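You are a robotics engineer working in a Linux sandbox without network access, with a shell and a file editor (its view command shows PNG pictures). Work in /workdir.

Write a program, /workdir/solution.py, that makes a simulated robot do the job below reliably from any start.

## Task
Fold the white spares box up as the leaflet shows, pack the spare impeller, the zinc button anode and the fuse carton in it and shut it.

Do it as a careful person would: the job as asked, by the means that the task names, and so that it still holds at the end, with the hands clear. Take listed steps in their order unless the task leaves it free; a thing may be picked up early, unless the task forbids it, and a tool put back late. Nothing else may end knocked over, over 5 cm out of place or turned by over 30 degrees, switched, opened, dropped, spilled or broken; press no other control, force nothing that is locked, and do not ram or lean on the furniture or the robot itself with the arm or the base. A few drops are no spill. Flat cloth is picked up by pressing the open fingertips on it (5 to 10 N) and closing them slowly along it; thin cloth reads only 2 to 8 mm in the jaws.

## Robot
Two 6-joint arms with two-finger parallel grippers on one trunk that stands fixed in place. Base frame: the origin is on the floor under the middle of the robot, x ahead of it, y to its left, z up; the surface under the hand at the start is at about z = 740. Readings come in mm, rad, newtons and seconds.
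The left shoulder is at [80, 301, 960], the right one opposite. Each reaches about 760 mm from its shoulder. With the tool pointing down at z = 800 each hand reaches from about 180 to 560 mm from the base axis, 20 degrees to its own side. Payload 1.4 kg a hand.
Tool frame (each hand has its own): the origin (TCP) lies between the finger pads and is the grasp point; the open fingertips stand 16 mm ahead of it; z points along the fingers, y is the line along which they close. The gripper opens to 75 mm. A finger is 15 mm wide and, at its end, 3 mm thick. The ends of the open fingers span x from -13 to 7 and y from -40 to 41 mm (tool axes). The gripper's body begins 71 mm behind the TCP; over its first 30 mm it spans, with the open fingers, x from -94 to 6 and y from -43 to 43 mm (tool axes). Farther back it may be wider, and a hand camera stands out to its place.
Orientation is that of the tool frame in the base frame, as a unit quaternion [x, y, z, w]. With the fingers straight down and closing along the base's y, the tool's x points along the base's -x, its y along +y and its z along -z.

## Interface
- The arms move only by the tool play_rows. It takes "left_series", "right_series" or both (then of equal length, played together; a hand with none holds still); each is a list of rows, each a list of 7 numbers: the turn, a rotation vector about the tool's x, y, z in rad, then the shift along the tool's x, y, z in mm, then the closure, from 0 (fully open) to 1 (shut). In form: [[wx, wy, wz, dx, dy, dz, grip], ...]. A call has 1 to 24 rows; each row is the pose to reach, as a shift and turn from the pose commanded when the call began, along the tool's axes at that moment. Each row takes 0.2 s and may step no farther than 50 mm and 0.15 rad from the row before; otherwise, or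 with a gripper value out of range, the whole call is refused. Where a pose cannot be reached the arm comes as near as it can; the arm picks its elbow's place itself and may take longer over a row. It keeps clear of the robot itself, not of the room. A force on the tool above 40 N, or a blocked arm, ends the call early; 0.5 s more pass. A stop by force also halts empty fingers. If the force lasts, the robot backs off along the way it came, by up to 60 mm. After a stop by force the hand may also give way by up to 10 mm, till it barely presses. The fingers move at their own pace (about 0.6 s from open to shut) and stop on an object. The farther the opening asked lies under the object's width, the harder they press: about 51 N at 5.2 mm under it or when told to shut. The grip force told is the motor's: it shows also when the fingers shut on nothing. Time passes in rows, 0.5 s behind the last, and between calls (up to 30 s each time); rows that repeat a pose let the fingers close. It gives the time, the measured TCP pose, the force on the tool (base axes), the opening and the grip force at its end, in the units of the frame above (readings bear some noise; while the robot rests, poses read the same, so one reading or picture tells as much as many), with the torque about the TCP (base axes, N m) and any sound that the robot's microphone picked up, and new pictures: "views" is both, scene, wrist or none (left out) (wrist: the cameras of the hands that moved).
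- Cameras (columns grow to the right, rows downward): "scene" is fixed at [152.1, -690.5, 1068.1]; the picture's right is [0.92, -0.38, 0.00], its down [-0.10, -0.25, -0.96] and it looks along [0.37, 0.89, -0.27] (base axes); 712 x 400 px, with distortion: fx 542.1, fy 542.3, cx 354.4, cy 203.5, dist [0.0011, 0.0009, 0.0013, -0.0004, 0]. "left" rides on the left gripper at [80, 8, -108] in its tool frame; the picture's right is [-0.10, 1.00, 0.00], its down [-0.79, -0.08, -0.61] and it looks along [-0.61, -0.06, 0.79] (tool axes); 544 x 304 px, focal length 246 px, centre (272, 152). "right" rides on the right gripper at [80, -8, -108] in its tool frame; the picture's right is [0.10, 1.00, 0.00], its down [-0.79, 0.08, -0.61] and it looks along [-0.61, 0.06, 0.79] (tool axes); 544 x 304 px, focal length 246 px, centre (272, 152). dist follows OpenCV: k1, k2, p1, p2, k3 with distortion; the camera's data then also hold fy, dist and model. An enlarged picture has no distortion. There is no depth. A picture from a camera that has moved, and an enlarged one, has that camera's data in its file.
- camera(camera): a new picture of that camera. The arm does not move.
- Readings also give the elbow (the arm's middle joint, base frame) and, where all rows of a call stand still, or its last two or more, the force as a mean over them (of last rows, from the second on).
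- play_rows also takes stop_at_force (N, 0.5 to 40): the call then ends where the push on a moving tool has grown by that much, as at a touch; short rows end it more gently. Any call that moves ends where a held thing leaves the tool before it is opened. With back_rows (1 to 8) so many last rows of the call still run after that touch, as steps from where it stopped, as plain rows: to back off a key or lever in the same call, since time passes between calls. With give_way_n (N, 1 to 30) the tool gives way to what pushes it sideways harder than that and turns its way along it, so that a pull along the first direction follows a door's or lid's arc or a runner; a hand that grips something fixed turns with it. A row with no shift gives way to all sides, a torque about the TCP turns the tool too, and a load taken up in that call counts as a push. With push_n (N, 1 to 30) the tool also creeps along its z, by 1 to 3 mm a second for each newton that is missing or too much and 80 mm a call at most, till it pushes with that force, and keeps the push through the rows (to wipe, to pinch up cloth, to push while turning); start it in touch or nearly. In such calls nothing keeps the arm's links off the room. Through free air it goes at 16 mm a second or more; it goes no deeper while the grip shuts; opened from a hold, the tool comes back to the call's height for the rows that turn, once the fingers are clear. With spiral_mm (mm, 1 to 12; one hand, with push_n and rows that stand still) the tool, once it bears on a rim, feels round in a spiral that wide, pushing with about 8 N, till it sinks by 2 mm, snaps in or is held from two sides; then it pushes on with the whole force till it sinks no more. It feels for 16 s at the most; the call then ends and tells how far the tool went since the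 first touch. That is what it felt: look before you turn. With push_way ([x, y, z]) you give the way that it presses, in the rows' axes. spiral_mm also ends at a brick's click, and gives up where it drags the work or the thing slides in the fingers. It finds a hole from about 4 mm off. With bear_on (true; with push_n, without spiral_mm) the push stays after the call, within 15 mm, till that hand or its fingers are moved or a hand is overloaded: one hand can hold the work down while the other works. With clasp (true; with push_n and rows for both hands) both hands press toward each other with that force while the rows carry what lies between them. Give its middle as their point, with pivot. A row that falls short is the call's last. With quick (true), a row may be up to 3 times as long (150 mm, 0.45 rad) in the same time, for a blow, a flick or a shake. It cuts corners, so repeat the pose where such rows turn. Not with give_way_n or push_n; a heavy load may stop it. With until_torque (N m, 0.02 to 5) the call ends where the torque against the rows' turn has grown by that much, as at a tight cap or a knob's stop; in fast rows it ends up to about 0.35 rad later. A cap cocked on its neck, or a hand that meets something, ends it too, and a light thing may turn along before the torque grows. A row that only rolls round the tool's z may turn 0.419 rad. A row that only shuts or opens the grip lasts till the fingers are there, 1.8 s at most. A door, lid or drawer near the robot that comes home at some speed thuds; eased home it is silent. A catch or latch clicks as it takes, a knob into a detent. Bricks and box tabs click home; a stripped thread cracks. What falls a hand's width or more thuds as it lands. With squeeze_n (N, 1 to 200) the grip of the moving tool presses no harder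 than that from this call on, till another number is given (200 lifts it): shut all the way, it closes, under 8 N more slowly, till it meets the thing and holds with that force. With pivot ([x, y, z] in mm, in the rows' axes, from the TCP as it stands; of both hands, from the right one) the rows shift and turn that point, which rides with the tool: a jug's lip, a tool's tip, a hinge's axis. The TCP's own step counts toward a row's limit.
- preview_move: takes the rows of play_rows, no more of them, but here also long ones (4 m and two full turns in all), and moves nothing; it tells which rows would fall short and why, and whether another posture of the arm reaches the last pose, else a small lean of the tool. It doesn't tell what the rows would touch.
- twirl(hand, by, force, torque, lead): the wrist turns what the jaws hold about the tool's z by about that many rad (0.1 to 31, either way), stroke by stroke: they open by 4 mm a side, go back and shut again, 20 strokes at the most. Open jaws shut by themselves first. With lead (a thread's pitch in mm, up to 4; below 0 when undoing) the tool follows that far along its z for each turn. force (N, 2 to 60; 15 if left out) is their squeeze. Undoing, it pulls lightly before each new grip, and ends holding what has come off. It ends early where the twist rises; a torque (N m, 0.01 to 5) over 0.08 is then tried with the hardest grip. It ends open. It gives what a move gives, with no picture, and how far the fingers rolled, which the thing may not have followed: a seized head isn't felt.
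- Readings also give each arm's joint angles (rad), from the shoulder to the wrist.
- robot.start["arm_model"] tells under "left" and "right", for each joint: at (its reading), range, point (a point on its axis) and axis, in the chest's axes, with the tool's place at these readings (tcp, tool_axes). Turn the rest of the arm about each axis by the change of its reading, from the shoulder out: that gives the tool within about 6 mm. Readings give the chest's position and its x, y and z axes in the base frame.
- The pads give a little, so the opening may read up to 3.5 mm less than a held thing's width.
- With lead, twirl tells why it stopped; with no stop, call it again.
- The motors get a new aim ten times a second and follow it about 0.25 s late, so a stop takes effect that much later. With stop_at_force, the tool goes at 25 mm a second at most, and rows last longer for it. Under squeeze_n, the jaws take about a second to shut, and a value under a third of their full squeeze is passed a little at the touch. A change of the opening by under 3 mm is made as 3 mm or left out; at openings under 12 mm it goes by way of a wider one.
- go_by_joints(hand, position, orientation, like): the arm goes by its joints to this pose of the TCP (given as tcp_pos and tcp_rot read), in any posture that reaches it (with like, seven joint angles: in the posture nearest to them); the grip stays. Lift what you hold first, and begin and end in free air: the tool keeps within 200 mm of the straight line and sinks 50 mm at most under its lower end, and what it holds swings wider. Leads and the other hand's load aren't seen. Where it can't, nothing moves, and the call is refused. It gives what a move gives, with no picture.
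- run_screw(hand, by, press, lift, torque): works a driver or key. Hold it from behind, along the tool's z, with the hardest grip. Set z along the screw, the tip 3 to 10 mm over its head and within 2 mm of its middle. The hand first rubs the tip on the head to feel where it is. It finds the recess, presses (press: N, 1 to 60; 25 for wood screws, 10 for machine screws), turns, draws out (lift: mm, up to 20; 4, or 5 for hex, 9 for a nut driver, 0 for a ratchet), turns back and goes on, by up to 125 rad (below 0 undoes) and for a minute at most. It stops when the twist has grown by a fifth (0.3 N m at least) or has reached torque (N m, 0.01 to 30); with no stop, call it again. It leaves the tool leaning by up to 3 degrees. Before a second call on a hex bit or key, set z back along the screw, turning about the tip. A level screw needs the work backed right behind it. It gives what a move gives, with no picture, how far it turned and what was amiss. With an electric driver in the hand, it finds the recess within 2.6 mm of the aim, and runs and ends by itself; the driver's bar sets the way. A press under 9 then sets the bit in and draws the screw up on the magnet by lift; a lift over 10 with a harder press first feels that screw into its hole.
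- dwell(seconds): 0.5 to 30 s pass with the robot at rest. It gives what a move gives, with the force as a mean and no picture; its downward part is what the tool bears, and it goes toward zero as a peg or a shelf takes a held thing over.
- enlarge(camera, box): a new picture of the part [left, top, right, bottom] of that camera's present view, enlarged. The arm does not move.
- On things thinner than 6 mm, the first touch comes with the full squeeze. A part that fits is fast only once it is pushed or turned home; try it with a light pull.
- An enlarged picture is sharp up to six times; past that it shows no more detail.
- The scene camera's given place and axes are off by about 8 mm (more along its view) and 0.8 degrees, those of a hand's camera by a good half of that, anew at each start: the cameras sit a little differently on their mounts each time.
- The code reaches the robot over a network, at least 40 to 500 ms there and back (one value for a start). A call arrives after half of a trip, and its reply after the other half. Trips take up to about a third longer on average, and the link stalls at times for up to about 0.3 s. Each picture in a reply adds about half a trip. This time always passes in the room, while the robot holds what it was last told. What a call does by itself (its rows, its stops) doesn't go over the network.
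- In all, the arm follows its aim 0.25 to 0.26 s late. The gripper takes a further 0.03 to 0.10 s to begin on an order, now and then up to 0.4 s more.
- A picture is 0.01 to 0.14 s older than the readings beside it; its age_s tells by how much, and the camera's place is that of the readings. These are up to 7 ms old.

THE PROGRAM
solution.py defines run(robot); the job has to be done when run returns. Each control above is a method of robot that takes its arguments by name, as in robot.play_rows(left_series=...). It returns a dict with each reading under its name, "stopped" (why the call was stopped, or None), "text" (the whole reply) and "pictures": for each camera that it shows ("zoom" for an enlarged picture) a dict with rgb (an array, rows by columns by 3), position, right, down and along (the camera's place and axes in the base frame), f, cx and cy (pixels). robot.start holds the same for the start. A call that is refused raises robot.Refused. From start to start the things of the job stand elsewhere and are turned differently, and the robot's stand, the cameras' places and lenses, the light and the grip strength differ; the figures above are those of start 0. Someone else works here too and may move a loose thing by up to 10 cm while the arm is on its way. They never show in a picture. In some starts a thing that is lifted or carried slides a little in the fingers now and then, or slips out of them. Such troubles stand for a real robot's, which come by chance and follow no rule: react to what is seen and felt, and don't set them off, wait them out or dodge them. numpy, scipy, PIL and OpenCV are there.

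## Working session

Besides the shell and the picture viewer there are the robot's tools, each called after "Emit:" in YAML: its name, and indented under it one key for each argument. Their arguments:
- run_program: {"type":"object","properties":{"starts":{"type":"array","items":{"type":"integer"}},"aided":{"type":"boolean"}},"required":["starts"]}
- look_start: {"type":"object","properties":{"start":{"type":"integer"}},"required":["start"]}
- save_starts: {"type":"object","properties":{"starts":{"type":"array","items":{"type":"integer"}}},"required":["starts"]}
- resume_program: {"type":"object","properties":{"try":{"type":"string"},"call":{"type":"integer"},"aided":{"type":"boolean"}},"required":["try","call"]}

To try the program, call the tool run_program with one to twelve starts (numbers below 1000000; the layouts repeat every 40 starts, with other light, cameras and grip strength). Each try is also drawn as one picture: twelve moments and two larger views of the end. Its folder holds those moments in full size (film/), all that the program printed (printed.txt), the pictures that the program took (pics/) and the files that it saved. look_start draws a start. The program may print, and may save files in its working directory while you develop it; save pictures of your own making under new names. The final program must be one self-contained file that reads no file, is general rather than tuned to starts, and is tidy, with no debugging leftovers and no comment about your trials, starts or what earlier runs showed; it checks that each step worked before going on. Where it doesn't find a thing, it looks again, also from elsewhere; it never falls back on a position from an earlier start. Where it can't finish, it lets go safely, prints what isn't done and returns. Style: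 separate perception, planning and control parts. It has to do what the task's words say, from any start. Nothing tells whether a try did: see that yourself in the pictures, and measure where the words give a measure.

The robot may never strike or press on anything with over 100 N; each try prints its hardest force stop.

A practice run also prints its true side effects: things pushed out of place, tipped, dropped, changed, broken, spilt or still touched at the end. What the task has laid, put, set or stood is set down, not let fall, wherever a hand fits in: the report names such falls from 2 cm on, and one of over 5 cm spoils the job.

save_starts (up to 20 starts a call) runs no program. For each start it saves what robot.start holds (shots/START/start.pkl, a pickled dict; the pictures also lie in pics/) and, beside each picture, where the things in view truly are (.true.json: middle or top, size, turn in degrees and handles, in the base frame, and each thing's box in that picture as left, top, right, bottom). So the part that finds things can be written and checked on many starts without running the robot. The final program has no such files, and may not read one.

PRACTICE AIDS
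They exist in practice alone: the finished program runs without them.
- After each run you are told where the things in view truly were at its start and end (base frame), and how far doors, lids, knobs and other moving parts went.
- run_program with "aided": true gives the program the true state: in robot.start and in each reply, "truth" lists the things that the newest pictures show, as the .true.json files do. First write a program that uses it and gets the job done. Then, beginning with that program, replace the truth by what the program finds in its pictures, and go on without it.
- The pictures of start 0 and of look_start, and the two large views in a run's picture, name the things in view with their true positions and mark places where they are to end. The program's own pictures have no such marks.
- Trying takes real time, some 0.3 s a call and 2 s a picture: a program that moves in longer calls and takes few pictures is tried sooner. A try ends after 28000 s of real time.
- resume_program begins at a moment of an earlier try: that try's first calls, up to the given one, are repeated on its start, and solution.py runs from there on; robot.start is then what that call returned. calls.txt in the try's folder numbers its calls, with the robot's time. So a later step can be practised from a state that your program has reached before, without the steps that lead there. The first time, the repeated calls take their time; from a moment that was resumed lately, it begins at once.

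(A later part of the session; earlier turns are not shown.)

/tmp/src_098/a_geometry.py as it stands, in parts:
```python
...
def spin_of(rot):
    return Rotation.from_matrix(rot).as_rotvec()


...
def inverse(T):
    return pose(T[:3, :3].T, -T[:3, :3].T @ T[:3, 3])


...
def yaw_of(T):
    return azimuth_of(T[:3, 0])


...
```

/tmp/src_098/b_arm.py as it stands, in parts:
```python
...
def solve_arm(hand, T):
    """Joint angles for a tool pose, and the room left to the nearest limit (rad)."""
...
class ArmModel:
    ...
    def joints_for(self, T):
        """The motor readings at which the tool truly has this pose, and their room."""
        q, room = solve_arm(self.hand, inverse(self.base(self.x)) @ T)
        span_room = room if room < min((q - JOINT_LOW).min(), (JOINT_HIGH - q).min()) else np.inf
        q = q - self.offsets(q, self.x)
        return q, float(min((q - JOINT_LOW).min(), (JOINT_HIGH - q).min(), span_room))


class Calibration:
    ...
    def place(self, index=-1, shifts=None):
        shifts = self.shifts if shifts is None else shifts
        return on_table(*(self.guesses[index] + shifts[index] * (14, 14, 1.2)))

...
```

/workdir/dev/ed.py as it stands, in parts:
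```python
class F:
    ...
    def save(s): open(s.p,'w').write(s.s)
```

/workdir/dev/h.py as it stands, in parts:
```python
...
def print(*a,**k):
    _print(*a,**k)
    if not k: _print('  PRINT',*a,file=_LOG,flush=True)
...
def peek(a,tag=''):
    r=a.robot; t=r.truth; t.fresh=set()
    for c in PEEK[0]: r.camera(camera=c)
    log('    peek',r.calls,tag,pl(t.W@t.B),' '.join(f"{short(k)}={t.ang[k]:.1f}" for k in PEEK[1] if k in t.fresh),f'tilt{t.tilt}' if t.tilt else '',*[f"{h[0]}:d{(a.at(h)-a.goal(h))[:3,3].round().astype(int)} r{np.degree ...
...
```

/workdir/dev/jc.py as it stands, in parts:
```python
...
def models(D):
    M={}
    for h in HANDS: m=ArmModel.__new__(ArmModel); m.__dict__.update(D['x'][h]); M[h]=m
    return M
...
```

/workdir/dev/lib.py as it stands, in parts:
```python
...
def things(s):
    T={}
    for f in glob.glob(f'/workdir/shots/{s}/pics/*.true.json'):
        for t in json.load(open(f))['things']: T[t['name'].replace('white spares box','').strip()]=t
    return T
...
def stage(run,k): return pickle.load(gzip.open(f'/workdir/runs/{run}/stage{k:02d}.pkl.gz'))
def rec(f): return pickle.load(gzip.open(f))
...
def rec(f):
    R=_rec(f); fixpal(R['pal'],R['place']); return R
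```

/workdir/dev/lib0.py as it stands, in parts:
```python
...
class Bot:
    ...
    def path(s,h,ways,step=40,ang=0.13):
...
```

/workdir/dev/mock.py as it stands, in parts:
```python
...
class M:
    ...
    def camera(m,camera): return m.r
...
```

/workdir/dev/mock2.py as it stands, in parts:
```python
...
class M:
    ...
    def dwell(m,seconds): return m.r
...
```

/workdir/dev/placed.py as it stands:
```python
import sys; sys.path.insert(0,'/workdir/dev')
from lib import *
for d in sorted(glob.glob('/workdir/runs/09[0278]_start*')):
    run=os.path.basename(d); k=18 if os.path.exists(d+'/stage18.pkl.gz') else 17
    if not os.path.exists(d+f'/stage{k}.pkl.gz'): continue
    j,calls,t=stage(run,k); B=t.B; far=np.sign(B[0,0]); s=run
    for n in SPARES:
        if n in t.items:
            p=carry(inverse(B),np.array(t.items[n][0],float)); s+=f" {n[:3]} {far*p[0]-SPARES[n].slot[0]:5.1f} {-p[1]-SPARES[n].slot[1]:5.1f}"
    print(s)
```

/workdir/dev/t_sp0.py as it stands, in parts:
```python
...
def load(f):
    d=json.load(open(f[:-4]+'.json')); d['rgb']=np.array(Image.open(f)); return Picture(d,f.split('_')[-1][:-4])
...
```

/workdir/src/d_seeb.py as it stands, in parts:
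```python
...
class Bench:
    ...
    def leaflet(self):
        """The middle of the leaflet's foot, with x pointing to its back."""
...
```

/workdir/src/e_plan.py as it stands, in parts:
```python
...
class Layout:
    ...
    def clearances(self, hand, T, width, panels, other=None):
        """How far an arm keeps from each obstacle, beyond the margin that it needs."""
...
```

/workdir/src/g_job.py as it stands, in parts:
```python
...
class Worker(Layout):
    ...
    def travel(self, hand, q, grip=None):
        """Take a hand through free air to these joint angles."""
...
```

```bash
cd /workdir
sed -i 's/09\[0278\]_start/10*_start/' dev/placed.py; python3 dev/placed.py; echo; grep -A200 "STAGE 16" runs/100_start327/log.txt | grep -v "spares [0-9]* [lr]$" | cut -c1-180 | head -64
```

```text
100_start323 imp  -3.0   0.7 ano   0.5   0.5 car  -5.4   6.3
100_start327 imp  -6.8  -4.9 ano  -5.2  -2.9 car   7.3  -1.4
100_start328 imp  -5.1  -3.3 ano  -3.9   0.9 car   0.8  -0.1
100_start329 imp  -1.8  -1.1 ano  -1.5  -3.2 car   6.0  -2.8
100_start332 imp   1.1  -3.2 ano  -0.9  -2.9 car  -2.6  -3.1
100_start334 imp  -2.2  -0.8 ano   1.8  -4.5 car   3.9  -0.2
100_start335 imp  -2.0  -3.1 ano   1.9   0.4 car   5.1  -1.7
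100_start338 imp  -5.2   0.4 ano  -3.7  -0.4 car   0.9  -3.5
100_start340 imp  -3.9   0.3 ano  -1.7  -2.5 car  -1.8  -0.4
100_start349 imp  -7.6   9.6 ano  -1.7  -0.3 car  -0.3   3.1
100_start354 imp  -2.7  -1.7 ano  -0.6  -6.3 car 171.8 -216.9
100_start358 imp  -3.3   0.4 ano  -1.3  -4.6 car   0.8  -2.3

STAGE 16 pack the impeller call 432 clock 1172 19:34:20
  look 438 r1 (341,182,-173.0) mis 0.83 d0.9  [4s] err(3.6,-0.9,0.1) 
  spares 441 l impeller(231,456,0.0) err[0.9 1.6]
  spares 447 l impeller(232,456,0.0) err[1.4 1.1]
   felt table 449 [-2.5 -0.8  0.3] [ 0.2  0.4 -5.8]
  grasp impeller 451 ('left', '(229,458,147.5)', 0, '->', '(301,200,101.5)', 48.2)
  glance 457 mis 0.70 [3.1 0.2]
  look 461 l1 (344,179,-173.4) mis 0.65 d0.8  [2s] err(0.9,1.7,-0.3) 
  saved 16 461
STAGE 17 pack the anode call 461 clock 1240 19:35:21
  spares 463 l anode(400,442,0.0) err[1.3 2.4]
  spares 467 l anode(401,441,0.0) err[1.8 0.9]
   felt table 469 [-0.1 -1.  -0.6] [-0.1 -0.1 -4.6]
  grasp anode 471 ('left', '(398,440,-157.3)', 0, '->', '(381,207,96.6)', 47.2)
  glance 476 mis 0.71 [2.8 0. ]
  look 480 l1 (344,179,-173.2) mis 0.61 d0.8  [2s] err(0.9,1.8,-0.1) 
  saved 17 480
STAGE 18 pack the carton call 480 clock 1275 19:35:51
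  spares 482 r carton(302,-503,139.5) err[-1.8 -4. ]
  spares 488 r carton(304,-506,138.0) err[-0.8 -7.5]
   felt table 490 [-1.4 -3.4  2.5] [  1.9  -1.3 -10. ]
  grasp carton 492 ('right', '(299,-500,126.0)', 20, '->', '(346,148,-173.2)', 48.2)
   TEXT 494 stopped in row 5 (right hand): the held thing left the tool; the commanded pose is now the measured one
  PRINT A try failed, as stopped in row 5 (right hand): the held thing left the tool; the commanded pose is now the measured one
  look 501 l1 (345,180,-173.4) mis 0.69 d0.8  [2s] err(-0.7,1.0,-0.3) 
  spares 503 r carton(389,-132,171.0) err[ 0.2 -2.1]
  spares 505 r carton(389,-134,170.2) err[ 0.2 -3.6]
  spares 512 l carton(392,-132,168.0) err[ 3.2 -1.6]
   felt table 514 [-1.4  0.  -1.3] [ 0.3  0.6 -3.2]
  grasp carton 516 ('left', '(388,-131,168.0)', 20, '->', '(347,149,-173.4)', 45.0)
  PRINT A try failed, as the box has been moved
  glance 524 mis 2.32 [0. 0.]
  look 529 l1 (345,198,-171.5) mis 0.67 d0.8  [1s] err(-0.0,0.1,0.2) 
  script hold_front 529-535 w8.6
   hold reads [ 3.1 -0.5  9. ] -> [ 3.1 -0.5  9. ] push [ 0.  0. -8.]
  look 539 r1 (342,185,-174.1) mis 0.79 d0.8  [2s] err(1.5,-0.4,0.0) 
  spares 542 r carton(390,-134,170.2) err[-0.3 -3.1]
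  spares 548 l carton(394,-132,-6.0) err[ 4.2 -1.1]
   felt table 550 [-0.5  1.2 -2. ] [ 0.3 -0.1 -4.2]
  grasp carton 552 ('left', '(391,-133,-162.0)', 30, '->', '(342,154,-171.5)', 50.0)
  glance 557 mis 0.79 [2.1 0.1]
   TEXT 558 stopped in row 7 (left hand): the held thing left the tool; the commanded pose is now the measured one
  PRINT A try failed, as stopped in row 7 (left hand): the held thing left the tool; the commanded pose is now the measured one
  glance 563 mis 0.79 [2.1 0.1]
  look 570 l1 (344,184,-173.9) mis 0.61 d0.8  [1s] err(0.3,0.6,0.2) 
  spares 572 r carton(389,-140,18.0) err[ 0.2 -3.6]
  spares 578 l carton(390,-137,15.0) err[ 1.7 -1.1]
   felt table 580 [-6.4 -0.9 -1.9] [ 0.2  0.8 -2.7]
  grasp carton 582 ('left', '(387,-137,-177.0)', 20, '->', '(345,153,-173.9)', 48.6)
  glance 587 mis 0.77 [2.8 0.5]
  look 591 l1 (344,186,-174.6) mis 1.31 d0.9  [2s] err(-0.4,0.2,-0.4) 
  saved 18 591
STAGE 19 shut the box call 591 clock 1507 19:38:18
  look 594 r1 (341,185,-174.2) mis 0.83 d0.8 b=18 lid=2 flap=74 [1s] err(3.1,0.9,-0.0) b:18/20 lid:2/0 flap:74/73
  script stop_in_front 594-599 w0.0
  script crease_lid 599-610 w2.9
  script straddle_lid 610-617 w75.2
  script leave_stop 617-618 w0.0
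  script tuck_flap 618-633 w0.0
  script onto_lid 633-634 w0.0
  look 649 l2 (333,221,-175.6) mis 1.48 d0.7 lid=51 [17s] err(-1.8,4.7,-1.3) b:27/16 lid:51/65 flap:113/-65 bE+:93/89 bE-:82/87
  PRINT A try failed, as the lid does not stay shut
  look 661 l3 (329,227,-174.9) mis 1.36 d0.4  [16s] err(1.1,-1.5,-0.6) b:27/16 lid:52/65 flap:116/-65
  script hold_front 661-667 w8.6
```

```bash
cd /workdir && grep -B12 -A12 "held up on its way" runs/100_start338/log.txt | cut -c1-200; echo; grep -B8 -A4 "passed its limit" runs/100_start335/log.txt | cut -c1-170 | head -16; echo;  grep -i "sites\|STAGE 1 " -A1 runs/100_start354/log.txt | cut -c1-200;  grep -A8 "STAGE 18" runs/100_start354/log.txt | cut -c1-170
```

```text
  look 355 r1 (456,137,178.9) mis 0.87 d0.8  [2s] err(1.8,-0.7,-0.1) 
  script fold_wing 355-364 w22.0
  look 366 r1 (458,139,179.2) mis 0.66 d0.9 w+=91 [2s] err(0.4,-1.9,-0.0) w+:91/90
  saved 13 366
STAGE 14 fold the wings call 366 clock 1106 19:32:19
  look 371 r1 (452,137,168.5) mis 1.09 d0.9  [3s] err(3.7,1.4,0.1) 
  script fold_wing 371-380 w22.0
  look 382 r1 (455,137,166.8) mis 0.92 d1.0 w-=89 [2s] err(-0.6,-1.1,-0.7) flap:6/-8 w-:89/89
  saved 14 382
STAGE 15 fold the flap call 382 clock 1172 19:33:22
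  look 388 r1 (451,140,-172.6) mis 0.73 d0.9  [3s] err(3.7,-0.7,0.0) 
  script fold_flap 388-397 w26.0
  PRINT A try failed, as the right hand is held up on its way
   TEXT 399 stopped in row 13 (right hand): the force on the tool passed its limit at 40 N 
  PRINT While drawing back: stopped in row 13 (right hand): the force on the tool passed its limit at 40 N (the readings are from after the stop); the commanded pose is now the measured one
   TEXT 401 stopped in row 6 (right hand): the force on the tool passed its limit at 40 N 
  PRINT A try failed, as stopped in row 6 (right hand): the force on the tool passed its limit at 40 N (the readings are from after the stop); the commanded pose is now the measured one
   TEXT 403 stopped in row 9 (right hand): the force on the tool passed its limit at 40 N 
  PRINT While drawing back: stopped in row 9 (right hand): the force on the tool passed its limit at 40 N (the readings are from after the stop); the commanded pose is now the measured one
  look 409 l1 (453,139,-172.4) mis 0.84 d1.0 b=29 lid=8 flap=67 [2s] err(2.1,0.6,-0.1) b:29/30 lid:8/1 flap:67/73
  saved 15 409
STAGE 16 pack the impeller call 409 clock 1271 19:34:45
  script hold_front 409-415 w8.5
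   hold reads [0.3 0.6 8. ] -> [0.3 0.6 8. ] push [ 0.  0. -8.]
  look 419 r1 (412,102,-173.8) mis 0.77 d0.8  [4s] err(3.6,-2.1,-0.3) 

  look 113 r1 (381,-26,1.8) mis 0.62 d0.8  [1s] err(1.5,0.6,0.3) 
  calibrate right 113-129 (380,-27,1.6) true (382,-27,1.7) misfit 0.82 tips True
  calibrate left 129-144 (380,-27,1.7) true (382,-27,1.7) misfit 0.87 tips True
  saved 1 144
STAGE 2 raise the sides call 144 clock 294 19:23:07
  script hold_floor 144-150 w0.0
   hold reads [-0.8 -0.5 21.5] -> [-0.8 -0.5 21.5] push [  0.   0. -22.]
  look 152 r1 (381,-25,1.8) mis 0.80 d0.9 s+=0 fE+=0 [2s] err(1.2,1.6,0.1) s+:0/0 fE+:0/0
   TEXT 161 stopped in row 8 (right hand): the force on the tool passed its limit at 40 N 
  script raise_side 152-161 w39.7
  PRINT A try failed, as stopped in row 8 (right hand): the force on the tool passed its limit at 40 N (the readings are from after the stop); the commanded pose is now t
  look 168 l1 (378,-28,2.0) mis 0.50 d0.8 s+=-0 fE+=4 [1s] err(-1.5,-1.1,0.1) s+:-0/0
  script hold_floor 168-173 w0.0
   hold reads [-2.1  0.7 24.7] -> [-2.1  0.7 24.7] push [  0.   0. -22.]
  look 175 r1 (380,-26,1.9) mis 0.73 d0.9 s+=-0 fE+=3 [2s] err(0.6,1.8,0.0) s+:-0/0 fE+:3/5

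STAGE 1 lay the flat box within reach call 58 clock 115 19:21:07
  look 61 l1 (485,106,157.1) mis 0.72 d0.7  [1s] err(0.0,-2.1,-0.3) 
--
    self.set_aside(name, self.sites["shut"].footprint())
    ~~~~~~~~~~~~~~^^^^^^^^^^^^^^^^^^^^^^^^^^^^^^^^^^^^^^
STAGE 18 pack the carton call 423 clock 1211 19:35:55
  spares 425 r carton(604,-126,15.0) err[ 1.5 -1.6]
  grasp carton 425 None
  spares 427 r carton(603,-126,14.3) err[ 0.5 -1.6]
  grasp carton 427 None
  PRINT FAILED pack the carton 427 Trouble('the carton is out of reach')
FAILED pack the carton File "solution.py", line 2983, in run
    log(f"STAGE {k} {what} call {r.calls} clock {job.arms.reply['clock']:.0f} {time.strftime('%H:%M:%S')}"); job.persist(action,TRIES)
                                                                                                             ~~~~~~~~~~~^^^^^^^^^^^^^^
```

```bash
cd /workdir && grep -n "^def stop_in_front" -A95 src/e_planb.py | cut -d- -f2- | cut -c1-160; grep sites runs/100_start327/log.txt | cut -c1-200; ls runs/100_start327/pics | awk -F_ '$1>=590 && $1<=662' | grep png | tr '\n' ' '; ls runs/100_start327/film
```

```text
334:def stop_in_front(box):
    """Fingertips on the table before the front wall keep the box from sliding."""
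    script, T = Script(box.front_hand), from_front(box, box.spot(0, 81, 4), 40)
    script.reach(shifted(T, 10 * box.v + 8 * Z), SHUT)
    script.move([shifted(T, 2 * Z), Aim(T, -6 * Z)], 4)
    return script


def crease_lid(box):
    """Shut fingertips bring the lid over and keep it there for a while, so that it stands upright afterwards."""
    def pushing(back, lid, force=0.0, off=0.0):
        return on_lid(box, back, lid, 122, force, off=off, width=0)

    script, begin = Script(box.lid_hand, {"back": 50.0, "lid": 36.0}), np.array([box.angles["back"], box.angles["lid"]])
    upright = np.array([90, max(begin[1] + 4, 20)])
    script.reach(pushing(*begin, off=14).T, SHUT)
    script.move([pushing(*k) for k in np.linspace((*begin, 0), (*upright, 1.5), 6)[1:]], 10)
    script.move([pushing(*k) for k in np.linspace((*upright, 1.5), (90, 68, 2.5), 6)[1:]], 8, hold=HOLD_TIME)
    script.move([pushing(*k) for k in ((88, 52, 1), (70, 44), (50, 36), (50, 36, 0, 16))] + [backed(on_lid(box, 50, 36, 62, off=16).T, 25)], 12)
    return script


def over_hinge(box, lid, force, ahead=0.0):
    """The open fingers astride the lid's crease: one presses the lid, the other holds the back wall; ahead is their push together."""
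    s = (OPENING + 1.5) * cosd(100 - lid) / cosd(90 - lid) - 1.5
    return on_lid(box, 90, lid, s, force, max(0.0, ahead - force * cosd(lid)))


def straddle_lid(box):
    script, begin = Script(box.lid_hand, {"back": 90.0, "lid": 62.0}), (box.angles["back"], box.angles["lid"])
    script.reach(on_lid(box, *begin, 62, off=16).T, OPEN)
    script.move([on_lid(box, *k) for k in np.linspace((*begin, 62, 0, 0), (90, 52, 62, 1.5, 1), 6)], 6)
    script.move([over_hinge(box, 57, 1.8, 2), over_hinge(box, 62, 2.2, 2)], 5)
    return script


def leave_stop(box):
    script, T = Script(box.front_hand), from_front(box, box.spot(0, 81, 4), 40)
    script.move([T, shifted(T, 25 * box.v + 15 * Z), shifted(on_flap(box, 62, 66, 32, off=10).T, 15 * box.v)], 10)
    return script


def tuck_flap(box, more=0.0):
    """One hand bends the flap in, while the other lowers the lid till the flap is behind the inner wall."""
    script = Script(box.front_hand, {"back": 90.0, "lid": 79.0, "flap": 100.0})
    script.move([on_flap(box, 62, 76, 30, off=6)], 6, [over_hinge(box, 62, 2.2, 2)], insist=ALL_WAYS)
    for lid, flap, r, on_the_flap, on_the_lid, insist in (
            (62, 88, 30, 1.5, 1.5, None), (62, 102, 30, 2.5, 2.1, None), (62, 116, 30, 3.3, 3.6, ALL_WAYS), (67, 116, 30, 3.3, 4.2, ALL_WAYS),
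            (73, 114, 30, 3.3, 4.8, None), (79, 109, 26, 3.3, 5.2, None)):
        force = on_the_flap + more * (flap > 105)
        script.move([on_flap(box, lid, flap, r, force)] * 2, 4, [over_hinge(box, lid, on_the_lid, max(2, force))], insist=insist)
    return script


def press_lid(box, force):
    """Shut fingertips on the front of the level lid."""
    return Aim(placed(box.tilt(-box.u, 0, 25), TIP, box.spot(0, 48, WALL + CARD)), -force * Z, SHUT)


def onto_lid(box):
    """The hand that has tucked the flap in comes up onto the lid."""
    script, T = Script(box.front_hand, {"back": 89.0, "lid": 86.0, "flap": 90.0}), on_flap(box, 79, 100, 22).T
    out = shifted(backed(T, 15), 8 * box.v)
    script.move([T, out, shifted(out, 25 * Z), shifted(press_lid(box, 0).T, 30 * Z), shifted(press_lid(box, 0).T, 10 * Z)], 6,
                [over_hinge(box, k, 5, 2) for k in (80, 83, 85)])
    return script
598_right.png 602_right.png 608_left.png 617_left.png 630_left.png 632_right.png 639_left.png 648_left.png 652_left.png 655_right.png 00_0s.png
01_47s.png
02_135s.png
03_211s.png
04_348s.png
05_698s.png
06_869s.png
07_1199s.png
08_1480s.png
09_1829s.png
10_2527s.png
11_2677s.png
```

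```bash
cd /workdir && cat > /tmp/s8.py <<'EOF'
import sys; sys.path.insert(0,'/workdir/dev')
from lib import *
run,a,b=sys.argv[1],int(sys.argv[2]),int(sys.argv[3])
S=pickle.load(open(f'/workdir/runs/{run}/sent.pkl','rb'))
for c,H,o in S:
    if a<=c<=b:
        print(c,*[f"{h[0]} at{H[h][0][:3,3].round().astype(int)} d{(H[h][0]-H[h][1])[:3,3].round().astype(int)} r{np.degrees(spin_of((inverse(H[h][1])@H[h][0])[:3,:3])).round().astype(int)} f{H[h][2].round().astype(int)} F{H[h][5].round().astype(int)} w{H[h][3]:.1f}" for h in o])
EOF
cp /tmp/s8.py dev/sent.py; python3 dev/sent.py 100_start327 595 634; python3 - <<'EOF'
import sys; sys.path.insert(0,'/workdir/dev')
from lib import *
j,c,t=stage('100_start327',18); print({n:(s.place[:2,3],round(yaw_of(s.place)),round(s.score)) for n,s in j.sites.items()}, j.leaflet[:2,3],yaw_of(j.leaflet), j.spares)
ims=[rec(f'/workdir/runs/100_start327/look{n}.pkl.gz')['pics'] for n in ('0591','0594','0649')]
ims=[p.rgb for L in ims for p in L][:4]
cv2.imwrite('/tmp/v.png',np.vstack([np.hstack(ims[:2]),np.hstack(ims[2:4])])[...,::-1])
EOF
```

```text
595 l at[328 303 776] d[-1 -1 -6] r[0 1 0] f[0 0 1] F[-2  0  0] w1.8
596 l at[329 305 779] d[ 0  0 -2] r[0 0 0] f[ 0 -1 -1] F[1 0 0] w0.0
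597 l at[330 305 781] d[1 0 0] r[0 0 0] f[ 0 -2 -2] F[ 0  1 -1] w0.0
598 l at[333 289 766] d[2 1 4] r[0 0 0] f[ 0 -2 -3] F[0 1 2] w0.0
599 l at[334 282 754] d[2 4 0] r[-1  0  0] f[ 0 -2 -7] F[0 1 5] w0.0
600 r at[371 -94 810] d[ 2 -2 -2] r[0 0 0] f[ 0  2 -1] F[-4  1  1] w22.3
601 r at[372 -98 805] d[ 3 -7 -7] r[2 0 0] f[0 2 0] F[-2 -2  1] w2.5
602 r at[371 -97 808] d[ 2 -6 -4] r[ 1 -1  0] f[0 2 0] F[ 2 -4  0] w2.5
603 r at[371 -96 809] d[ 2 -5 -3] r[1 0 0] f[0 2 0] F[ 0 -4 -1] w2.9
604 r at[369 -93 784] d[  2 -20 -12] r[ 6 -1  1] f[-1  8  0] F[ -2 -14   3] w2.9
605 r at[357  27 932] d[-2 13 29] r[-4 -1 -1] f[ 0 -1 -3] F[ 2 -2  5] w2.9
606 r at[342 151 937] d[-4 14 18] r[-3  0  0] f[ 1 -1 -2] F[-1 -2  2] w2.9
607 r at[329 229 864] d[-10  17  10] r[-3  0  0] f[ 1 -3 -2] F[-4 -4  1] w2.9
609 r at[343 108 932] d[-8 14 19] r[-3  1 -1] f[ 1 -5 -1] F[1 2 2] w2.5
610 r at[352  24 898] d[-7 26 56] r[-11   3  -2] f[  3  -3 -11] F[ 1  0 11] w2.9
611 r at[352   7 846] d[-8 10  5] r[-2  1  0] f[ 1 -5  0] F[0 1 0] w74.9
612 r at[355  -1 841] d[-5  2  0] r[-1  1  0] f[ 0 -2  1] F[0 0 0] w74.9
613 r at[358  -5 841] d[-2 -2  0] r[0 0 0] f[0 1 0] F[0 0 0] w74.9
614 r at[361  -3 842] d[ 1 -1  0] r[0 0 0] f[0 0 1] F[0 0 0] w74.9
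615 r at[362  15 828] d[ 4 -1  3] r[1 0 1] f[ 0  3 -1] F[-3 -2  1] w74.9
616 r at[355  96 822] d[  7 -23   7] r[ 5 -1  0] f[ 0 15 -4] F[ -5 -16  13] w75.2
617 r at[355 108 819] d[  8 -19   3] r[4 0 0] f[-1 10 -6] F[ -1 -10   6] w75.2
618 l at[331 296 871] d[1 3 7] r[ 0 -1  0] f[ 0 -3 -4] F[3 2 0] w0.0
619 l at[333 273 863] d[1 2 6] r[ 0 -1  0] f[ 0 -3 -4] F[-1  0  1] w0.0 r at[354 124 821] d[ 7 -3  6] r[ 2 -2 -1] f[-1  4 -2] F[-1 -5  3] w74.9
620 l at[331 273 862] d[-1  2  5] r[0 0 0] f[ 0 -3 -5] F[1 1 0] w0.0 r at[349 126 818] d[ 3 -1  3] r[ 2 -1  0] f[-2  4 -3] F[ 0 -4  5] w74.9
621 l at[332 273 861] d[0 2 4] r[ 0 -1  0] f[ 0 -3 -5] F[-1  0  0] w0.0 r at[349 126 819] d[2 0 3] r[ 1 -1  0] f[-2  4 -4] F[ 2 -3  4] w74.9
622 l at[332 273 860] d[0 2 3] r[ 0 -1  0] f[ 0 -3 -5] F[0 0 1] w0.0 r at[348 127 819] d[2 0 3] r[1 0 0] f[-2  4 -4] F[ 0 -4  4] w74.9
623 l at[331 272 858] d[-1  1  1] r[-1 -1  0] f[ 0 -2 -4] F[0 1 0] w0.0 r at[347 127 818] d[1 1 3] r[1 0 0] f[-3  4 -5] F[ 4 -1  6] w74.9
624 l at[332 261 846] d[-1 -1 -3] r[0 0 0] f[ 0 -3 -3] F[0 0 1] w0.0 r at[347 128 818] d[1 1 3] r[1 0 0] f[-2  4 -4] F[ 1 -4  5] w74.9
625 l at[333 251 845] d[-1 -4 -1] r[1 0 0] f[ 0 -3 -4] F[0 0 0] w0.0 r at[347 128 818] d[1 1 3] r[1 0 0] f[-2  5 -4] F[ 2 -3  5] w74.9
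626 l at[333 240 845] d[-2 -8  1] r[2 0 0] f[ 0 -3 -4] F[0 1 0] w0.0 r at[347 128 818] d[0 2 2] r[1 0 0] f[-2  5 -5] F[ 2 -3  7] w74.9
627 l at[335 244 842] d[ 0 -5 -2] r[1 0 0] f[ 0 -2 -2] F[0 0 0] w0.0 r at[347 128 818] d[0 2 2] r[1 0 0] f[-2  5 -6] F[ 2 -3  8] w74.9
628 l at[335 245 842] d[ 1 -3 -2] r[1 0 0] f[ 0 -1 -3] F[ 0 -1  0] w0.0 r at[347 128 818] d[0 2 2] r[1 0 0] f[-2  4 -6] F[ 1 -4  8] w74.9
629 l at[335 247 842] d[ 1 -2 -2] r[0 0 0] f[ 0 -1 -2] F[0 0 0] w0.0 r at[346 128 818] d[0 2 2] r[1 0 0] f[-2  4 -7] F[ 1 -3  8] w74.9
630 l at[335 247 841] d[ 1 -2 -3] r[0 0 0] f[ 0 -1 -1] F[1 0 0] w0.0 r at[346 128 817] d[0 2 2] r[1 0 0] f[-3  3 -7] F[ 3 -2  9] w74.9
631 l at[335 251 833] d[1 0 0] r[ 0 -1  0] f[ 0 -1 -2] F[-1  0  1] w0.0 r at[346 132 815] d[-1  2  0] r[0 0 0] f[-3  3 -9] F[ 2 -3  7] w74.9
632 l at[336 256 819] d[2 2 0] r[ 0 -1  0] f[ 0 -2 -3] F[1 0 1] w0.0 r at[345 138 812] d[-1  5 -1] r[0 0 0] f[-3  2 -9] F[ 0 -1  7] w74.9
633 l at[336 259 808] d[2 1 0] r[ 0 -1  0] f[ 0 -1 -2] F[0 0 1] w0.0 r at[343 143 809] d[-2  7 -2] r[-1  0  0] f[-3  1 -9] F[ 1 -2  6] w74.9
634 l at[335 243 823] d[0 3 3] r[0 0 0] f[ 0 -3 -5] F[-1  0  1] w0.0 r at[346 146 810] d[0 6 2] r[ 0 -1  0] f[ 0  2 -5] F[-1 -3  4] w74.9
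{'tray': (array([362.,  54.]), 177, 5), 'lid': (array([330.,  20.]), 180, 24), 'wing+': (array([384., 194.]), -169, 3), 'wing-': (array([372., 180.]), 162, 24), 'flap': (array([372., 180.]), -168, 24), 'shut': (array([344., 180.]), -174, 24)} [560. 205.] -20.0 {'impeller': array([[ -0.17,  -0.98,   0.  , 304.31],
       [  0.98,  -0.17,   0.  , 206.62],
       [  0.  ,   0.  ,   1.  , 743.  ],
       [  0.  ,   0.  ,   0.  ,   1.  ]]), 'anode': array([[ -0.09,  -1.  ,   0.  , 381.96],
       [  1.  ,  -0.09,   0.  , 214.03],
       [  0.  ,   0.  ,   1.  , 743.  ],
       [  0.  ,   0.  ,   0.  ,   1.  ]]), 'carton': array([[ -1.  ,   0.09,   0.  , 347.36],
       [ -0.09,  -1.  ,   0.  , 155.48],
       [  0.  ,   0.  ,   1.  , 743.  ],
       [  0.  ,   0.  ,   0.  ,   1.  ]])}
```

View /tmp/v.png

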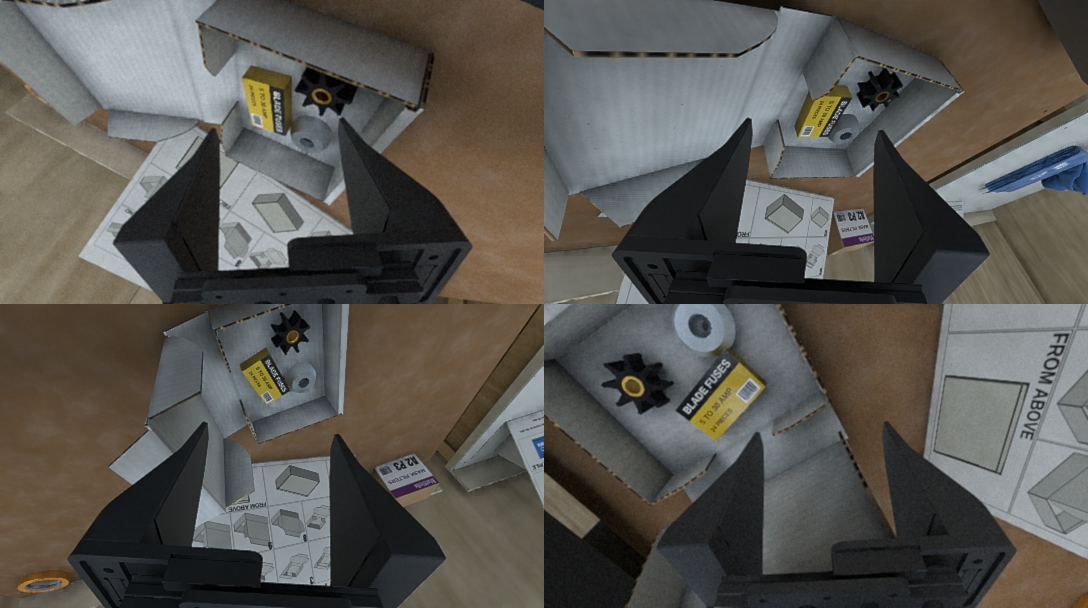

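```bash
cd /workdir && grep -n "def swing" -A34 src/f_control.py | cut -d- -f2- | cut -c1-150; python3 dev/sent.py 100_start338 394 404; grep -n "^def fold_flap" -A22 src/e_planb.py | cut -d- -f2- | cut -c1-160
```

```text
157:    def swing(self, hand, route, grip, still=3):
        """Go through a list of joint angles, straight in the joints, and come to rest."""
        self.play({hand: [(q, NO_PUSH, grip) for q in route + route[-1:] * still]})
        if hand in self.adrift:
            self.anchor(hand)

    def ease(self, hand):
        """Lessen a lasting push, if it reads near the force at which the robot stops."""
        over = np.linalg.norm(self.reply[hand + "_wrist_force"]) - FIRM
        if over > 1 and self.push[hand].any():
            self.play({hand: [(self.wanted[hand], self.push[hand] * max(0.5, 1 - over / FIRM), self.grip[hand])] * 2})

    def wait(self, seconds):
        self.reply = self.robot.dwell(seconds=seconds)

    def settle(self, *hands, within=1.0, tries=3):
        """Trim the orders until the tools in free air truly are where they should be; a straight arm does not answer to that."""
        for _ in range(tries):
            off = [h for h in hands if gap(self.at(h), self.goal(h))[0] > within and not stretched(self.wanted[h])]
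            if not off:
                return
            for hand in off:
                self.trim[hand] = np.clip(self.trim[hand] + 0.9 * (self.wanted[hand] - self.joints(hand)), -0.03, 0.03)
            self.play({h: [(self.wanted[h], self.push[h], self.grip[h])] * 2 for h in off})

    def catch_up(self, hands, along):
        """Push harder along these axes while the work holds the hands back."""
        for _ in range(4):
            lags = {hand: (self.goal(hand) - self.at(hand))[:3, 3] * along for hand in hands}
            if max(map(np.linalg.norm, lags.values())) < 2.5:
                return
            self.move({hand: [Aim(self.goal(hand), self.push[hand] + np.clip(0.2 * lag, -2, 2))] * 3 for hand, lag in lags.items()})

    def picture(self, camera):
        """A new picture, with the robot itself masked."""
394 r at[ 482 -108  897] d[ 2 -2  6] r[-1 -1  0] f[ 1  3 -3] F[-1 -2  1] w2.0
395 r at[482 -92 825] d[3 5 5] r[-1 -1  0] f[-1 -1  1] F[-6 -7  1] w2.0
397 r at[458 -71 930] d[ 0 -2  3] r[-1  0  0] f[-1  0  2] F[ 0 -2 -2] w26.0
398 r at[487  37 895] d[36 26  4] r[10 -3 -3] f[-6 -5  2] F[-6 -4 -5] w74.5
399 r at[502  36 891] d[ 20  16 -44] r[ 2 -1 -1] f[-12 -12  21] F[-3 -2  0] w74.5
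400 l at[439 213 821] d[-2  1 -1] r[0 0 0] f[0 0 3] F[2 0 0] w30.5
401 r at[548 -53 964] d[-11  41 -86] r[-13   1  -9] f[-1 -5 14] F[7 4 2] w74.5
402 l at[437 212 868] d[-3 -1  2] r[0 0 0] f[0 0 1] F[ 1  0 -1] w52.5
403 r at[549 -56 965] d[ 16  14 -29] r[ 1 -1 -1] f[-13  -8  17] F[3 1 0] w74.5
404 r at[ 406 -430 1035] d[-1 -1  6] r[-1 -2  0] f[ 0 -1 -2] F[ 4 -2  2] w74.5
296:def fold_flap(box, top=125.0, slant=22.0):
    """Roll the flap over; the lid is lowered meanwhile to keep the wrist within its range."""
    back, lid, begin, rest = box.angles["back"], box.angles["lid"], box.angles["flap"], 0.59 * top

    def held(angle, rise=None):
        rise = np.interp(angle, [0, 40, 80, 100, 115, 130], [1, 0.96, 0.8, 0.64, 0.5, 0.4]) if rise is None else rise
        P = box.panel("flap", back=back * rise, lid=lid * rise, flap=angle)
        rot = axes(-cosd(slant) * P[:3, 1] + sind(slant) * box.u, -box.u)
        return placed(rot, (0, 0, 6), carry(P, (0, HALF_Y + WALL + LID + 26, CARD / 2)))

    script, T = Script(box.lid_hand, {"flap": rest, "back": 24.0, "lid": 15.0}), held(begin, 1)
    script.reach(backed(T, 25), closure(34), 15)
    script.pinch(T, 200, [T])
    script.move([held(k) for k in np.linspace(begin, top, 13)[1:]], 10, reads=ONE_PLY, hold=HOLD_TIME)
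    T = held(rest, 0.9)
    script.move([held(k) for k in np.linspace(top, rest, 6)[1:-1]] + [T, Aim(T, grip=closure(26)), T, backed(T, 45)], 10)
    return script


def on_lid(box, back, lid, s, force=0.0, ahead=0.0, off=0.0, width=OPENING):
    """The front one of the fingertips on the outside of the lid, so far from its crease."""
    P, rot = box.panel("lid", back=back, lid=lid), box.tilt(-box.u, 0, -min(48, 190 - back - lid))
    tip = (0, (width / 2 + 1.5) * np.sign(rot[:, 1] @ box.v), 16)
```

```bash
cd /workdir && sed -n 1,156p src/f_control.py | grep -v '^$' | sed -n 18,140p | cut -c1-150 | grep -n "def play" -A48 | cut -d- -f2-; cat > /tmp/s9.py <<'EOF'
import sys; sys.path.insert(0,'/workdir/dev')
from lib import *
S=pickle.load(open('/workdir/runs/100_start338/sent.pkl','rb')); H={c:h for c,h,o in S}
j,c,t=stage('100_start338',15); j.otherwise={}
for c in (397,398,399,401,403):
    T=H[c]['right'][0]; G=H[c]['right'][1]; L=H[c]['left'][0]
    for lab,A in(('at',T),('goal',G)):
        r=j.clearances('right',A,75,{},(L,H[c]['left'][3])); print(c,lab,A[:3,3],A[:3,2],{k:round(v) for k,v in r.items()},np.degrees(j.models['right'].joints_for(A)[0]).round())
print(j.leaflet[:2,3],yaw_of(j.leaflet)); import json
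print([ (x['centre'],x.get('yaw')) for s in (18,) for k,x in things(s).items() if 'leaflet' in k], t.W[:3,3])
EOF
python3 /tmp/s9.py
```

```text
75:    def play(self, series, **options):
        """Play {hand: [(joints, push, closure)]}."""
        orders = self.in_steps(series)
        length = len(next(iter(orders.values())))
        size = -(-length // -(-length // 24))
        done = self.send({h: rows[:size] for h, rows in orders.items()}, options)
        if self.reply["stopped"]:
            self.after_stop(self.reply["stopped"], series)
            done = min(done, length - 1)
        if done < length:
            self.play({h: [row[:3] for row in rows[done:]] for h, rows in orders.items()}, **options)
    def after_stop(self, reason, moving):
        """A stop slackens both arms. If it was harmless, let the hand that holds the work press again, if need be less."""
        holders = {h: (self.wanted[h], self.push[h] * (0.85 if f"({h} hand)" in reason else 1), self.grip[h])
                   for h in HANDS if h not in moving and self.push[h].any()}
        for hand in HANDS:
            self.take_up(hand)
        let_card_go = "left the tool" in reason and not self.carried
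        if not let_card_go and not any(f"({h} hand)" in reason and -push[2] > 11 for h, (_, push, _) in holders.items()):
            raise Hitch(reason)
        for hand, hold in holders.items():
            self.press_again(hand, *hold)
    def press_again(self, hand, q, push, grip):
        try:
            self.play({hand: [(q, s * push, grip) for s in (0, 0.3, 0.6, 0.85, 1, 1)]})
        except Hitch:
            if np.linalg.norm(push) < 14:
                raise
            self.press_again(hand, q, 0.85 * push, grip)
    def line(self, hand, aims, step):
        """Rows along straight lines through the aims (plain poses mean no push)."""
        here, push, grip, rows = self.goal(hand), self.push[hand], self.grip[hand], []
        for aim in map(as_aim, aims):
            grip = grip if aim.grip is None else aim.grip
            distance, angle = gap(here, aim.T)
            change = np.linalg.norm(aim.push - push)
            count = int(max(1, np.ceil(distance / step + change / 3), np.ceil(angle / min(6.0, 2 + step / 2) + change / 3)))
            for s in np.arange(1, count + 1) / count:
                rows.append((self.model[hand].joints_for(blend(here, aim.T, s))[0], push + s * (aim.push - push), grip))
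            here, push = aim.T, aim.push
        return rows
    def move(self, ways, step=30.0, **options):
        self.play({h: self.line(h, w, step) for h, w in ways.items()}, **options)
397 at [458.23 -71.22 929.82] [ 0.41 -0.26 -0.87] {'beam': 90, 'table': 150, 'leaflet': 207, 'spares': 301, 'arm': 87} [ 37.  42.  58.  63. -24.  24.]
397 goal [458.32 -69.41 926.65] [ 0.41 -0.27 -0.87] {'beam': 89, 'table': 146, 'leaflet': 205, 'spares': 301, 'arm': 82} [ 37.  43.  58.  63. -25.  25.]
398 at [487.26  37.39 895.5 ] [ 0.01  0.31 -0.95] {'beam': 63, 'table': 122, 'leaflet': 147, 'spares': 266, 'arm': 6} [ 38.  62.  27.  74.  17. -78.]
398 goal [450.87  11.53 891.19] [-0.12  0.19 -0.97] {'beam': 62, 'table': 123, 'leaflet': 176, 'spares': 281, 'arm': 29} [ 39.  63.  26.  85.  16. -78.]
399 at [502.45  36.3  891.4 ] [ 0.03  0.34 -0.94] {'beam': 62, 'table': 117, 'leaflet': 133, 'spares': 268, 'arm': 10} [ 37.  63.  26.  71.  18. -80.]
399 goal [482.54  20.25 935.77] [ 0.01  0.31 -0.95] {'beam': 63, 'table': 163, 'leaflet': 172, 'spares': 282, 'arm': 13} [ 37.  64.  13.  86.  17. -80.]
401 at [547.84 -53.15 964.33] [ 0.24  0.31 -0.92] {'beam': 75, 'table': 187, 'leaflet': 134, 'spares': 280, 'arm': 111} [ 28.  54.  28.  71.  13. -67.]
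401 goal [ 558.52  -93.7  1050.34] [ 0.44  0.33 -0.84] {'beam': 89, 'table': 223, 'leaflet': 174, 'spares': 289, 'arm': 143} [ 24.  43.  33.  66.  10. -60.]
403 at [549.15 -55.64 965.07] [ 0.23  0.32 -0.92] {'beam': 74, 'table': 187, 'leaflet': 133, 'spares': 279, 'arm': 105} [ 27.  55.  27.  72.  14. -68.]
403 goal [532.91 -69.14 994.02] [ 0.21  0.3  -0.93] {'beam': 72, 'table': 206, 'leaflet': 162, 'spares': 277, 'arm': 121} [ 27.  58.  13.  84.  13. -68.]
[630. 100.] 4.0
[] [-13.84   0.95   0.  ]
```

```bash
cd /workdir && grep -n "JOINT_LOW\|JOINT_HIGH" src/b_arm.py | cut -c1-170; grep -n "def joints_for" -A14 src/b_arm.py | cut -c1-150; cat > /tmp/s10.py <<'EOF'
import sys; sys.path.insert(0,'/workdir/dev')
from lib import *
R=[]
for d in sorted(glob.glob('/workdir/runs/09[0278]_start*')+glob.glob('/workdir/runs/100_start*')):
    if not os.path.exists(d+'/sent.pkl'): continue
    for c,H,o in pickle.load(open(d+'/sent.pkl','rb')):
        for h in o:
            if H[h][0][2,3]>830:
                qa=np.degrees(solve_arm(h,H[h][0])[0]); qg=np.degrees(solve_arm(h,H[h][1])[0])
                if qg[3]>70: R.append((int(d[-3:]),c,h=='left',*qg[3:],qa[3],H[h][3]))
R=np.array(R); np.save('/tmp/R.npy',R); print(len(R))
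lag=R[:,3]-R[:,6]
print(R[lag>5].round())
import matplotlib
EOF
python3 /tmp/s10.py 2>&1 | grep -v "matplotlib\|Traceback\|File"; python3 - <<'EOF'
import numpy as np
R=np.load('/tmp/R.npy')
for left in (0,1):
  m=(R[:,2]==left)&(R[:,7]>60)
  print('left' if left else 'right','max actual j4 by j6 (cols -120..120 step 20) and j5 (rows)')
  for lo in (-45,-25,-8,8,25):
    hi={-45:-25,-25:-8,-8:8,8:25,25:45}[lo]
    print(lo,[int(R[k,6].max()) if (k:=m&(R[:,4]>=lo)&(R[:,4]<hi)&(R[:,5]>=a)&(R[:,5]<a+20)).any() else 0 for a in range(-120,120,20)])
EOF
```

```text
6:JOINT_LOW = np.array([-2.58, -1.535, 0.035, -1.535, -1.535, -2.059])
7:JOINT_HIGH = np.array([2.58, 2.059, 3.054, 1.535, 1.535, 2.059])
74:    room = min((q - JOINT_LOW).min(), (JOINT_HIGH - q).min(), (UPPER_ARM + FOREARM - span) / 100.0)
113:        span_room = room if room < min((q - JOINT_LOW).min(), (JOINT_HIGH - q).min()) else np.inf
115:        return q, float(min((q - JOINT_LOW).min(), (JOINT_HIGH - q).min(), span_room))
110:    def joints_for(self, T):
111-        """The motor readings at which the tool truly has this pose, and their room."""
112-        q, room = solve_arm(self.hand, inverse(self.base(self.x)) @ T)
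113-        span_room = room if room < min((q - JOINT_LOW).min(), (JOINT_HIGH - q).min()) else np.inf
114-        q = q - self.offsets(q, self.x)
115-        return q, float(min((q - JOINT_LOW).min(), (JOINT_HIGH - q).min(), span_room))
116-
117-
118-class Calibration:
119-    """Fits both arms' models, and the places where the flat blank has lain, to sightings of the blank."""
120-
121-    def __init__(self, models):
122-        self.models, self.fingertips = models, {}
123-        self.sightings = {hand: [] for hand in HANDS}
124-        self.guesses, self.shifts = [], []
3058
[[335.  68.   0.  95.  -1.  -0.  89.  75.]
 [338. 398.   0.  90.  13. -78.  79.  74.]
 [338. 399.   0.  90.  14. -81.  77.  74.]
 [338. 403.   0.  88.  10. -69.  77.  74.]]
right max actual j4 by j6 (cols -120..120 step 20) and j5 (rows)
-45 [0, 0, 0, 77, 83, 0, 0, 84, 0, 0, 0, 0]
-25 [0, 0, 0, 85, 86, 87, 77, 89, 74, 70, 78, 89]
-8 [87, 85, 85, 81, 90, 91, 85, 90, 81, 76, 80, 78]
8 [88, 92, 82, 84, 86, 84, 84, 84, 84, 84, 85, 0]
25 [0, 0, 0, 0, 0, 0, 0, 81, 78, 82, 83, 0]
left max actual j4 by j6 (cols -120..120 step 20) and j5 (rows)
-45 [0, 0, 0, 0, 0, 0, 0, 0, 70, 0, 0, 0]
-25 [0, 0, 83, 72, 82, 86, 74, 84, 90, 85, 81, 72]
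-8 [0, 81, 77, 71, 86, 85, 88, 81, 80, 75, 84, 0]
8 [0, 85, 82, 73, 0, 81, 83, 73, 0, 0, 74, 0]
25 [0, 0, 79, 0, 0, 0, 0, 76, 0, 71, 0, 0]
```

```bash
cd /workdir && python3 - <<'EOF'
import numpy as np
np.set_printoptions(suppress=True,linewidth=200)
R=np.load('/tmp/R.npy'); m=(R[:,0]==338)&(R[:,2]==0); print(R[m][:,[1,3,4,5,6,7]].round()[np.argsort(-R[m,6])[:8]])
m=(R[:,2]==0)&(R[:,4]>5)&(R[:,5]>-100)&(R[:,5]<-55)&(R[:,6]>74); print(R[m][:,[0,1,3,4,5,6,7]].round())
EOF
ls runs/100_start338/; ls runs/100_start338/pics | grep png | awk -F_ '$1>=395 && $1<=415' | tr '\n' ' '; grep -n "^39[89]\|^40[0-4]" runs/100_start338/calls.txt | cut -c1-200; grep -h "STAGE 15\|STAGE 16" runs/100_start338/log.txt; ls runs/100_start338/film | tr '\n' ' '
```

```text
[[327.  84.  -2.  -1.  87.   0.]
 [463.  87.  -0.  -1.  87.  74.]
 [384.  84.  -2.  -1.  85.  75.]
 [ 99.  84.  -2.  -0.  85.   0.]
 [536.  84.  -2.  -1.  84.  75.]
 [367.  84.  -2.  -1.  84.  75.]
 [424.  84.  -2.  -1.  84.  74.]
 [ 79.  84.  -2.  -0.  84.  55.]]
[[163. 243.  89.  10. -77.  87.  42.]
 [163. 244.  89.  10. -77.  87.  36.]
 [163. 245.  89.  10. -77.  87.  36.]
 [163. 274.  89.  10. -78.  87.  42.]
 [163. 275.  89.  10. -78.  87.  42.]
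 [163. 276.  89.  10. -78.  87.  42.]
 [163. 317.  89.  10. -74.  88.  52.]
 [163. 318.  89.  10. -74.  87.  52.]
 [163. 319.  89.  10. -74.  87.  52.]
 [163. 320.  89.  10. -74.  87.  52.]
 [178. 380.  81.  11. -58.  82.  75.]
 [198. 228.  76.   9. -64.  77.  36.]
 [198. 229.  76.   9. -64.  76.  33.]
 [198. 230.  76.   9. -64.  76.  33.]
 [198. 231.  76.   9. -64.  77.  33.]
 [208. 228.  76.  10. -80.  77.  36.]
 [208. 229.  76.  10. -80.  76.  33.]
 [208. 230.  76.  10. -80.  76.  33.]
 [208. 231.  76.  10. -80.  76.  33.]
 [208. 337.  75.   8. -94.  75.  75.]
 [208. 619.  80.   5. -58.  81.  75.]
 [209. 310.  76.   8. -94.  77.  75.]
 [214. 593.  82.  13. -63.  83.  75.]
 [216. 238.  74.  10. -76.  75.  35.]
 [216. 240.  74.  10. -76.  74.  35.]
 [216. 537.  81.   6. -59.  81.  75.]
 [217.  31.  75.   8. -81.  75.  75.]
 [222. 181.  90.  15. -85.  92.  75.]
 [222. 215.  75.  10. -75.  75.  36.]
 [222. 216.  75.  10. -75.  76.  36.]
 [222. 217.  75.  10. -75.  75.  36.]
 [222. 218.  75.  10. -75.  75.  36.]
 [229.  74.  81.  19. -98.  82.  75.]
 [233. 393.  84.   5. -89.  85.  75.]
 [263. 285.  77.   9. -62.  76.  34.]
 [263. 286.  77.   9. -62.  78.  34.]
 [266. 254.  75.   9. -63.  74.  33.]
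 [266. 255.  75.   9. -63.  75.  33.]
 [266. 256.  75.   9. -63.  76.  33.]
 [266. 257.  75.   9. -63.  76.  33.]
 [293. 283.  77.  10. -65.  78.  36.]
 [293. 284.  77.  10. -65.  78.  33.]
 [293. 285.  77.  10. -65.  78.  33.]
 [293. 286.  77.  10. -65.  77.  33.]
 [305. 379.  81.   5. -89.  82.  75.]
 [310. 238.  77.   9. -62.  75.  34.]
 [310. 239.  77.   9. -62.  77.  34.]
 [310. 240.  77.   9. -62.  77.  34.]
 [312. 268.  78.   9. -62.  78.  34.]
 [312. 269.  78.   9. -62.  78.  34.]
 [312. 270.  78.   9. -62.  79.  34.]
 [312. 271.  78.   9. -62.  79.  34.]
 [316. 229.  74.  10. -76.  74.  35.]
 [317.  30.  78.   7. -81.  78.  75.]
 [323. 189.  76.  10. -78.  77.  39.]
 [323. 190.  76.  10. -78.  76.  36.]
 [323. 191.  76.  10. -78.  76.  36.]
 [323. 192.  76.  10. -78.  75.  36.]
 [338. 249.  75.   9. -63.  75.  33.]
 [338. 250.  75.   9. -63.  75.  33.]
 [338. 251.  75.   9. -63.  75.  33.]
 [338. 252.  75.   9. -63.  75.  33.]
 [338. 398.  90.  13. -78.  79.  74.]
 [338. 399.  90.  14. -81.  77.  74.]
 [338. 401.  71.   7. -61.  76.  74.]
 [338. 403.  88.  10. -69.  77.  74.]
 [358. 229.  75.   9. -64.  74.  34.]
 [358. 230.  75.   9. -64.  76.  34.]
 [358. 231.  75.   9. -64.  76.  34.]]
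calls.txt
film
film.png
log.txt
look0081.pkl.gz
look0101.pkl.gz
look0141.pkl.gz
look0160.pkl.gz
look0176.pkl.gz
look0184.pkl.gz
look0194.pkl.gz
look0204.pkl.gz
look0213.pkl.gz
look0224.pkl.gz
look0235.pkl.gz
look0247.pkl.gz
look0259.pkl.gz
look0274.pkl.gz
look0285.pkl.gz
look0299.pkl.gz
look0337.pkl.gz
look0351.pkl.gz
look0355.pkl.gz
look0366.pkl.gz
look0371.pkl.gz
look0382.pkl.gz
look0388.pkl.gz
look0409.pkl.gz
look0419.pkl.gz
look0443.pkl.gz
look0462.pkl.gz
look0484.pkl.gz
look0488.pkl.gz
look0538.pkl.gz
pics
printed.txt
sent.pkl
solution.py
spare0057.pkl.gz
spare0059.pkl.gz
spare0061.pkl.gz
spare0063.pkl.gz
spare0067.pkl.gz
spare0422.pkl.gz
spare0429.pkl.gz
spare0445.pkl.gz
spare0449.pkl.gz
spare0464.pkl.gz
spare0471.pkl.gz
stage00.pkl.gz
stage01.pkl.gz
stage02.pkl.gz
stage03.pkl.gz
stage04.pkl.gz
stage05.pkl.gz
stage06.pkl.gz
stage07.pkl.gz
stage08.pkl.gz
stage09.pkl.gz
stage10.pkl.gz
stage11.pkl.gz
stage12.pkl.gz
stage13.pkl.gz
stage14.pkl.gz
stage15.pkl.gz
stage16.pkl.gz
stage17.pkl.gz
stage18.pkl.gz
stage19.pkl.gz
405_right.png 409_right.png 398:398 1243.3 s play_rows
399:399 1246.7 s play_rows
400:400 1249.5 s play_rows
401:401 1252.0 s play_rows
402:402 1254.8 s play_rows
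403:403 1257.5 s play_rows
404:404 1261.0 s play_rows
STAGE 15 fold the flap call 382 clock 1172 19:33:22
STAGE 16 pack the impeller call 409 clock 1271 19:34:45
00_0s.png 01_42s.png 02_87s.png 03_153s.png 04_243s.png 05_390s.png 06_558s.png 07_773s.png 08_957s.png 09_1182s.png 10_1386s.png 11_1625s.png 
```

```bash
cd /workdir
cat > solution.py <<'EOF'
import numpy as np, cv2
def run(robot):
    s=robot.start
    for k in ('right_joint angles','left_joint angles','right_wrist_force','right_moment','left_wrist_force','left_moment','right_tcp_pos','left_tcp_pos'): print(k,s[k])
    ims=[robot.camera(camera=c)['pictures'][c]['rgb'] for c in ('scene','left','right')]
    ims=[cv2.resize(i,(712,400)) for i in ims]
    r=robot.dwell(seconds=2)
    print(r['right_joint angles'],r['right_wrist_force'])
    cv2.imwrite('/workdir/peek.png' if False else 'peek.png',np.hstack(ims)[...,::-1])
EOF
```

```text
(no output)
```

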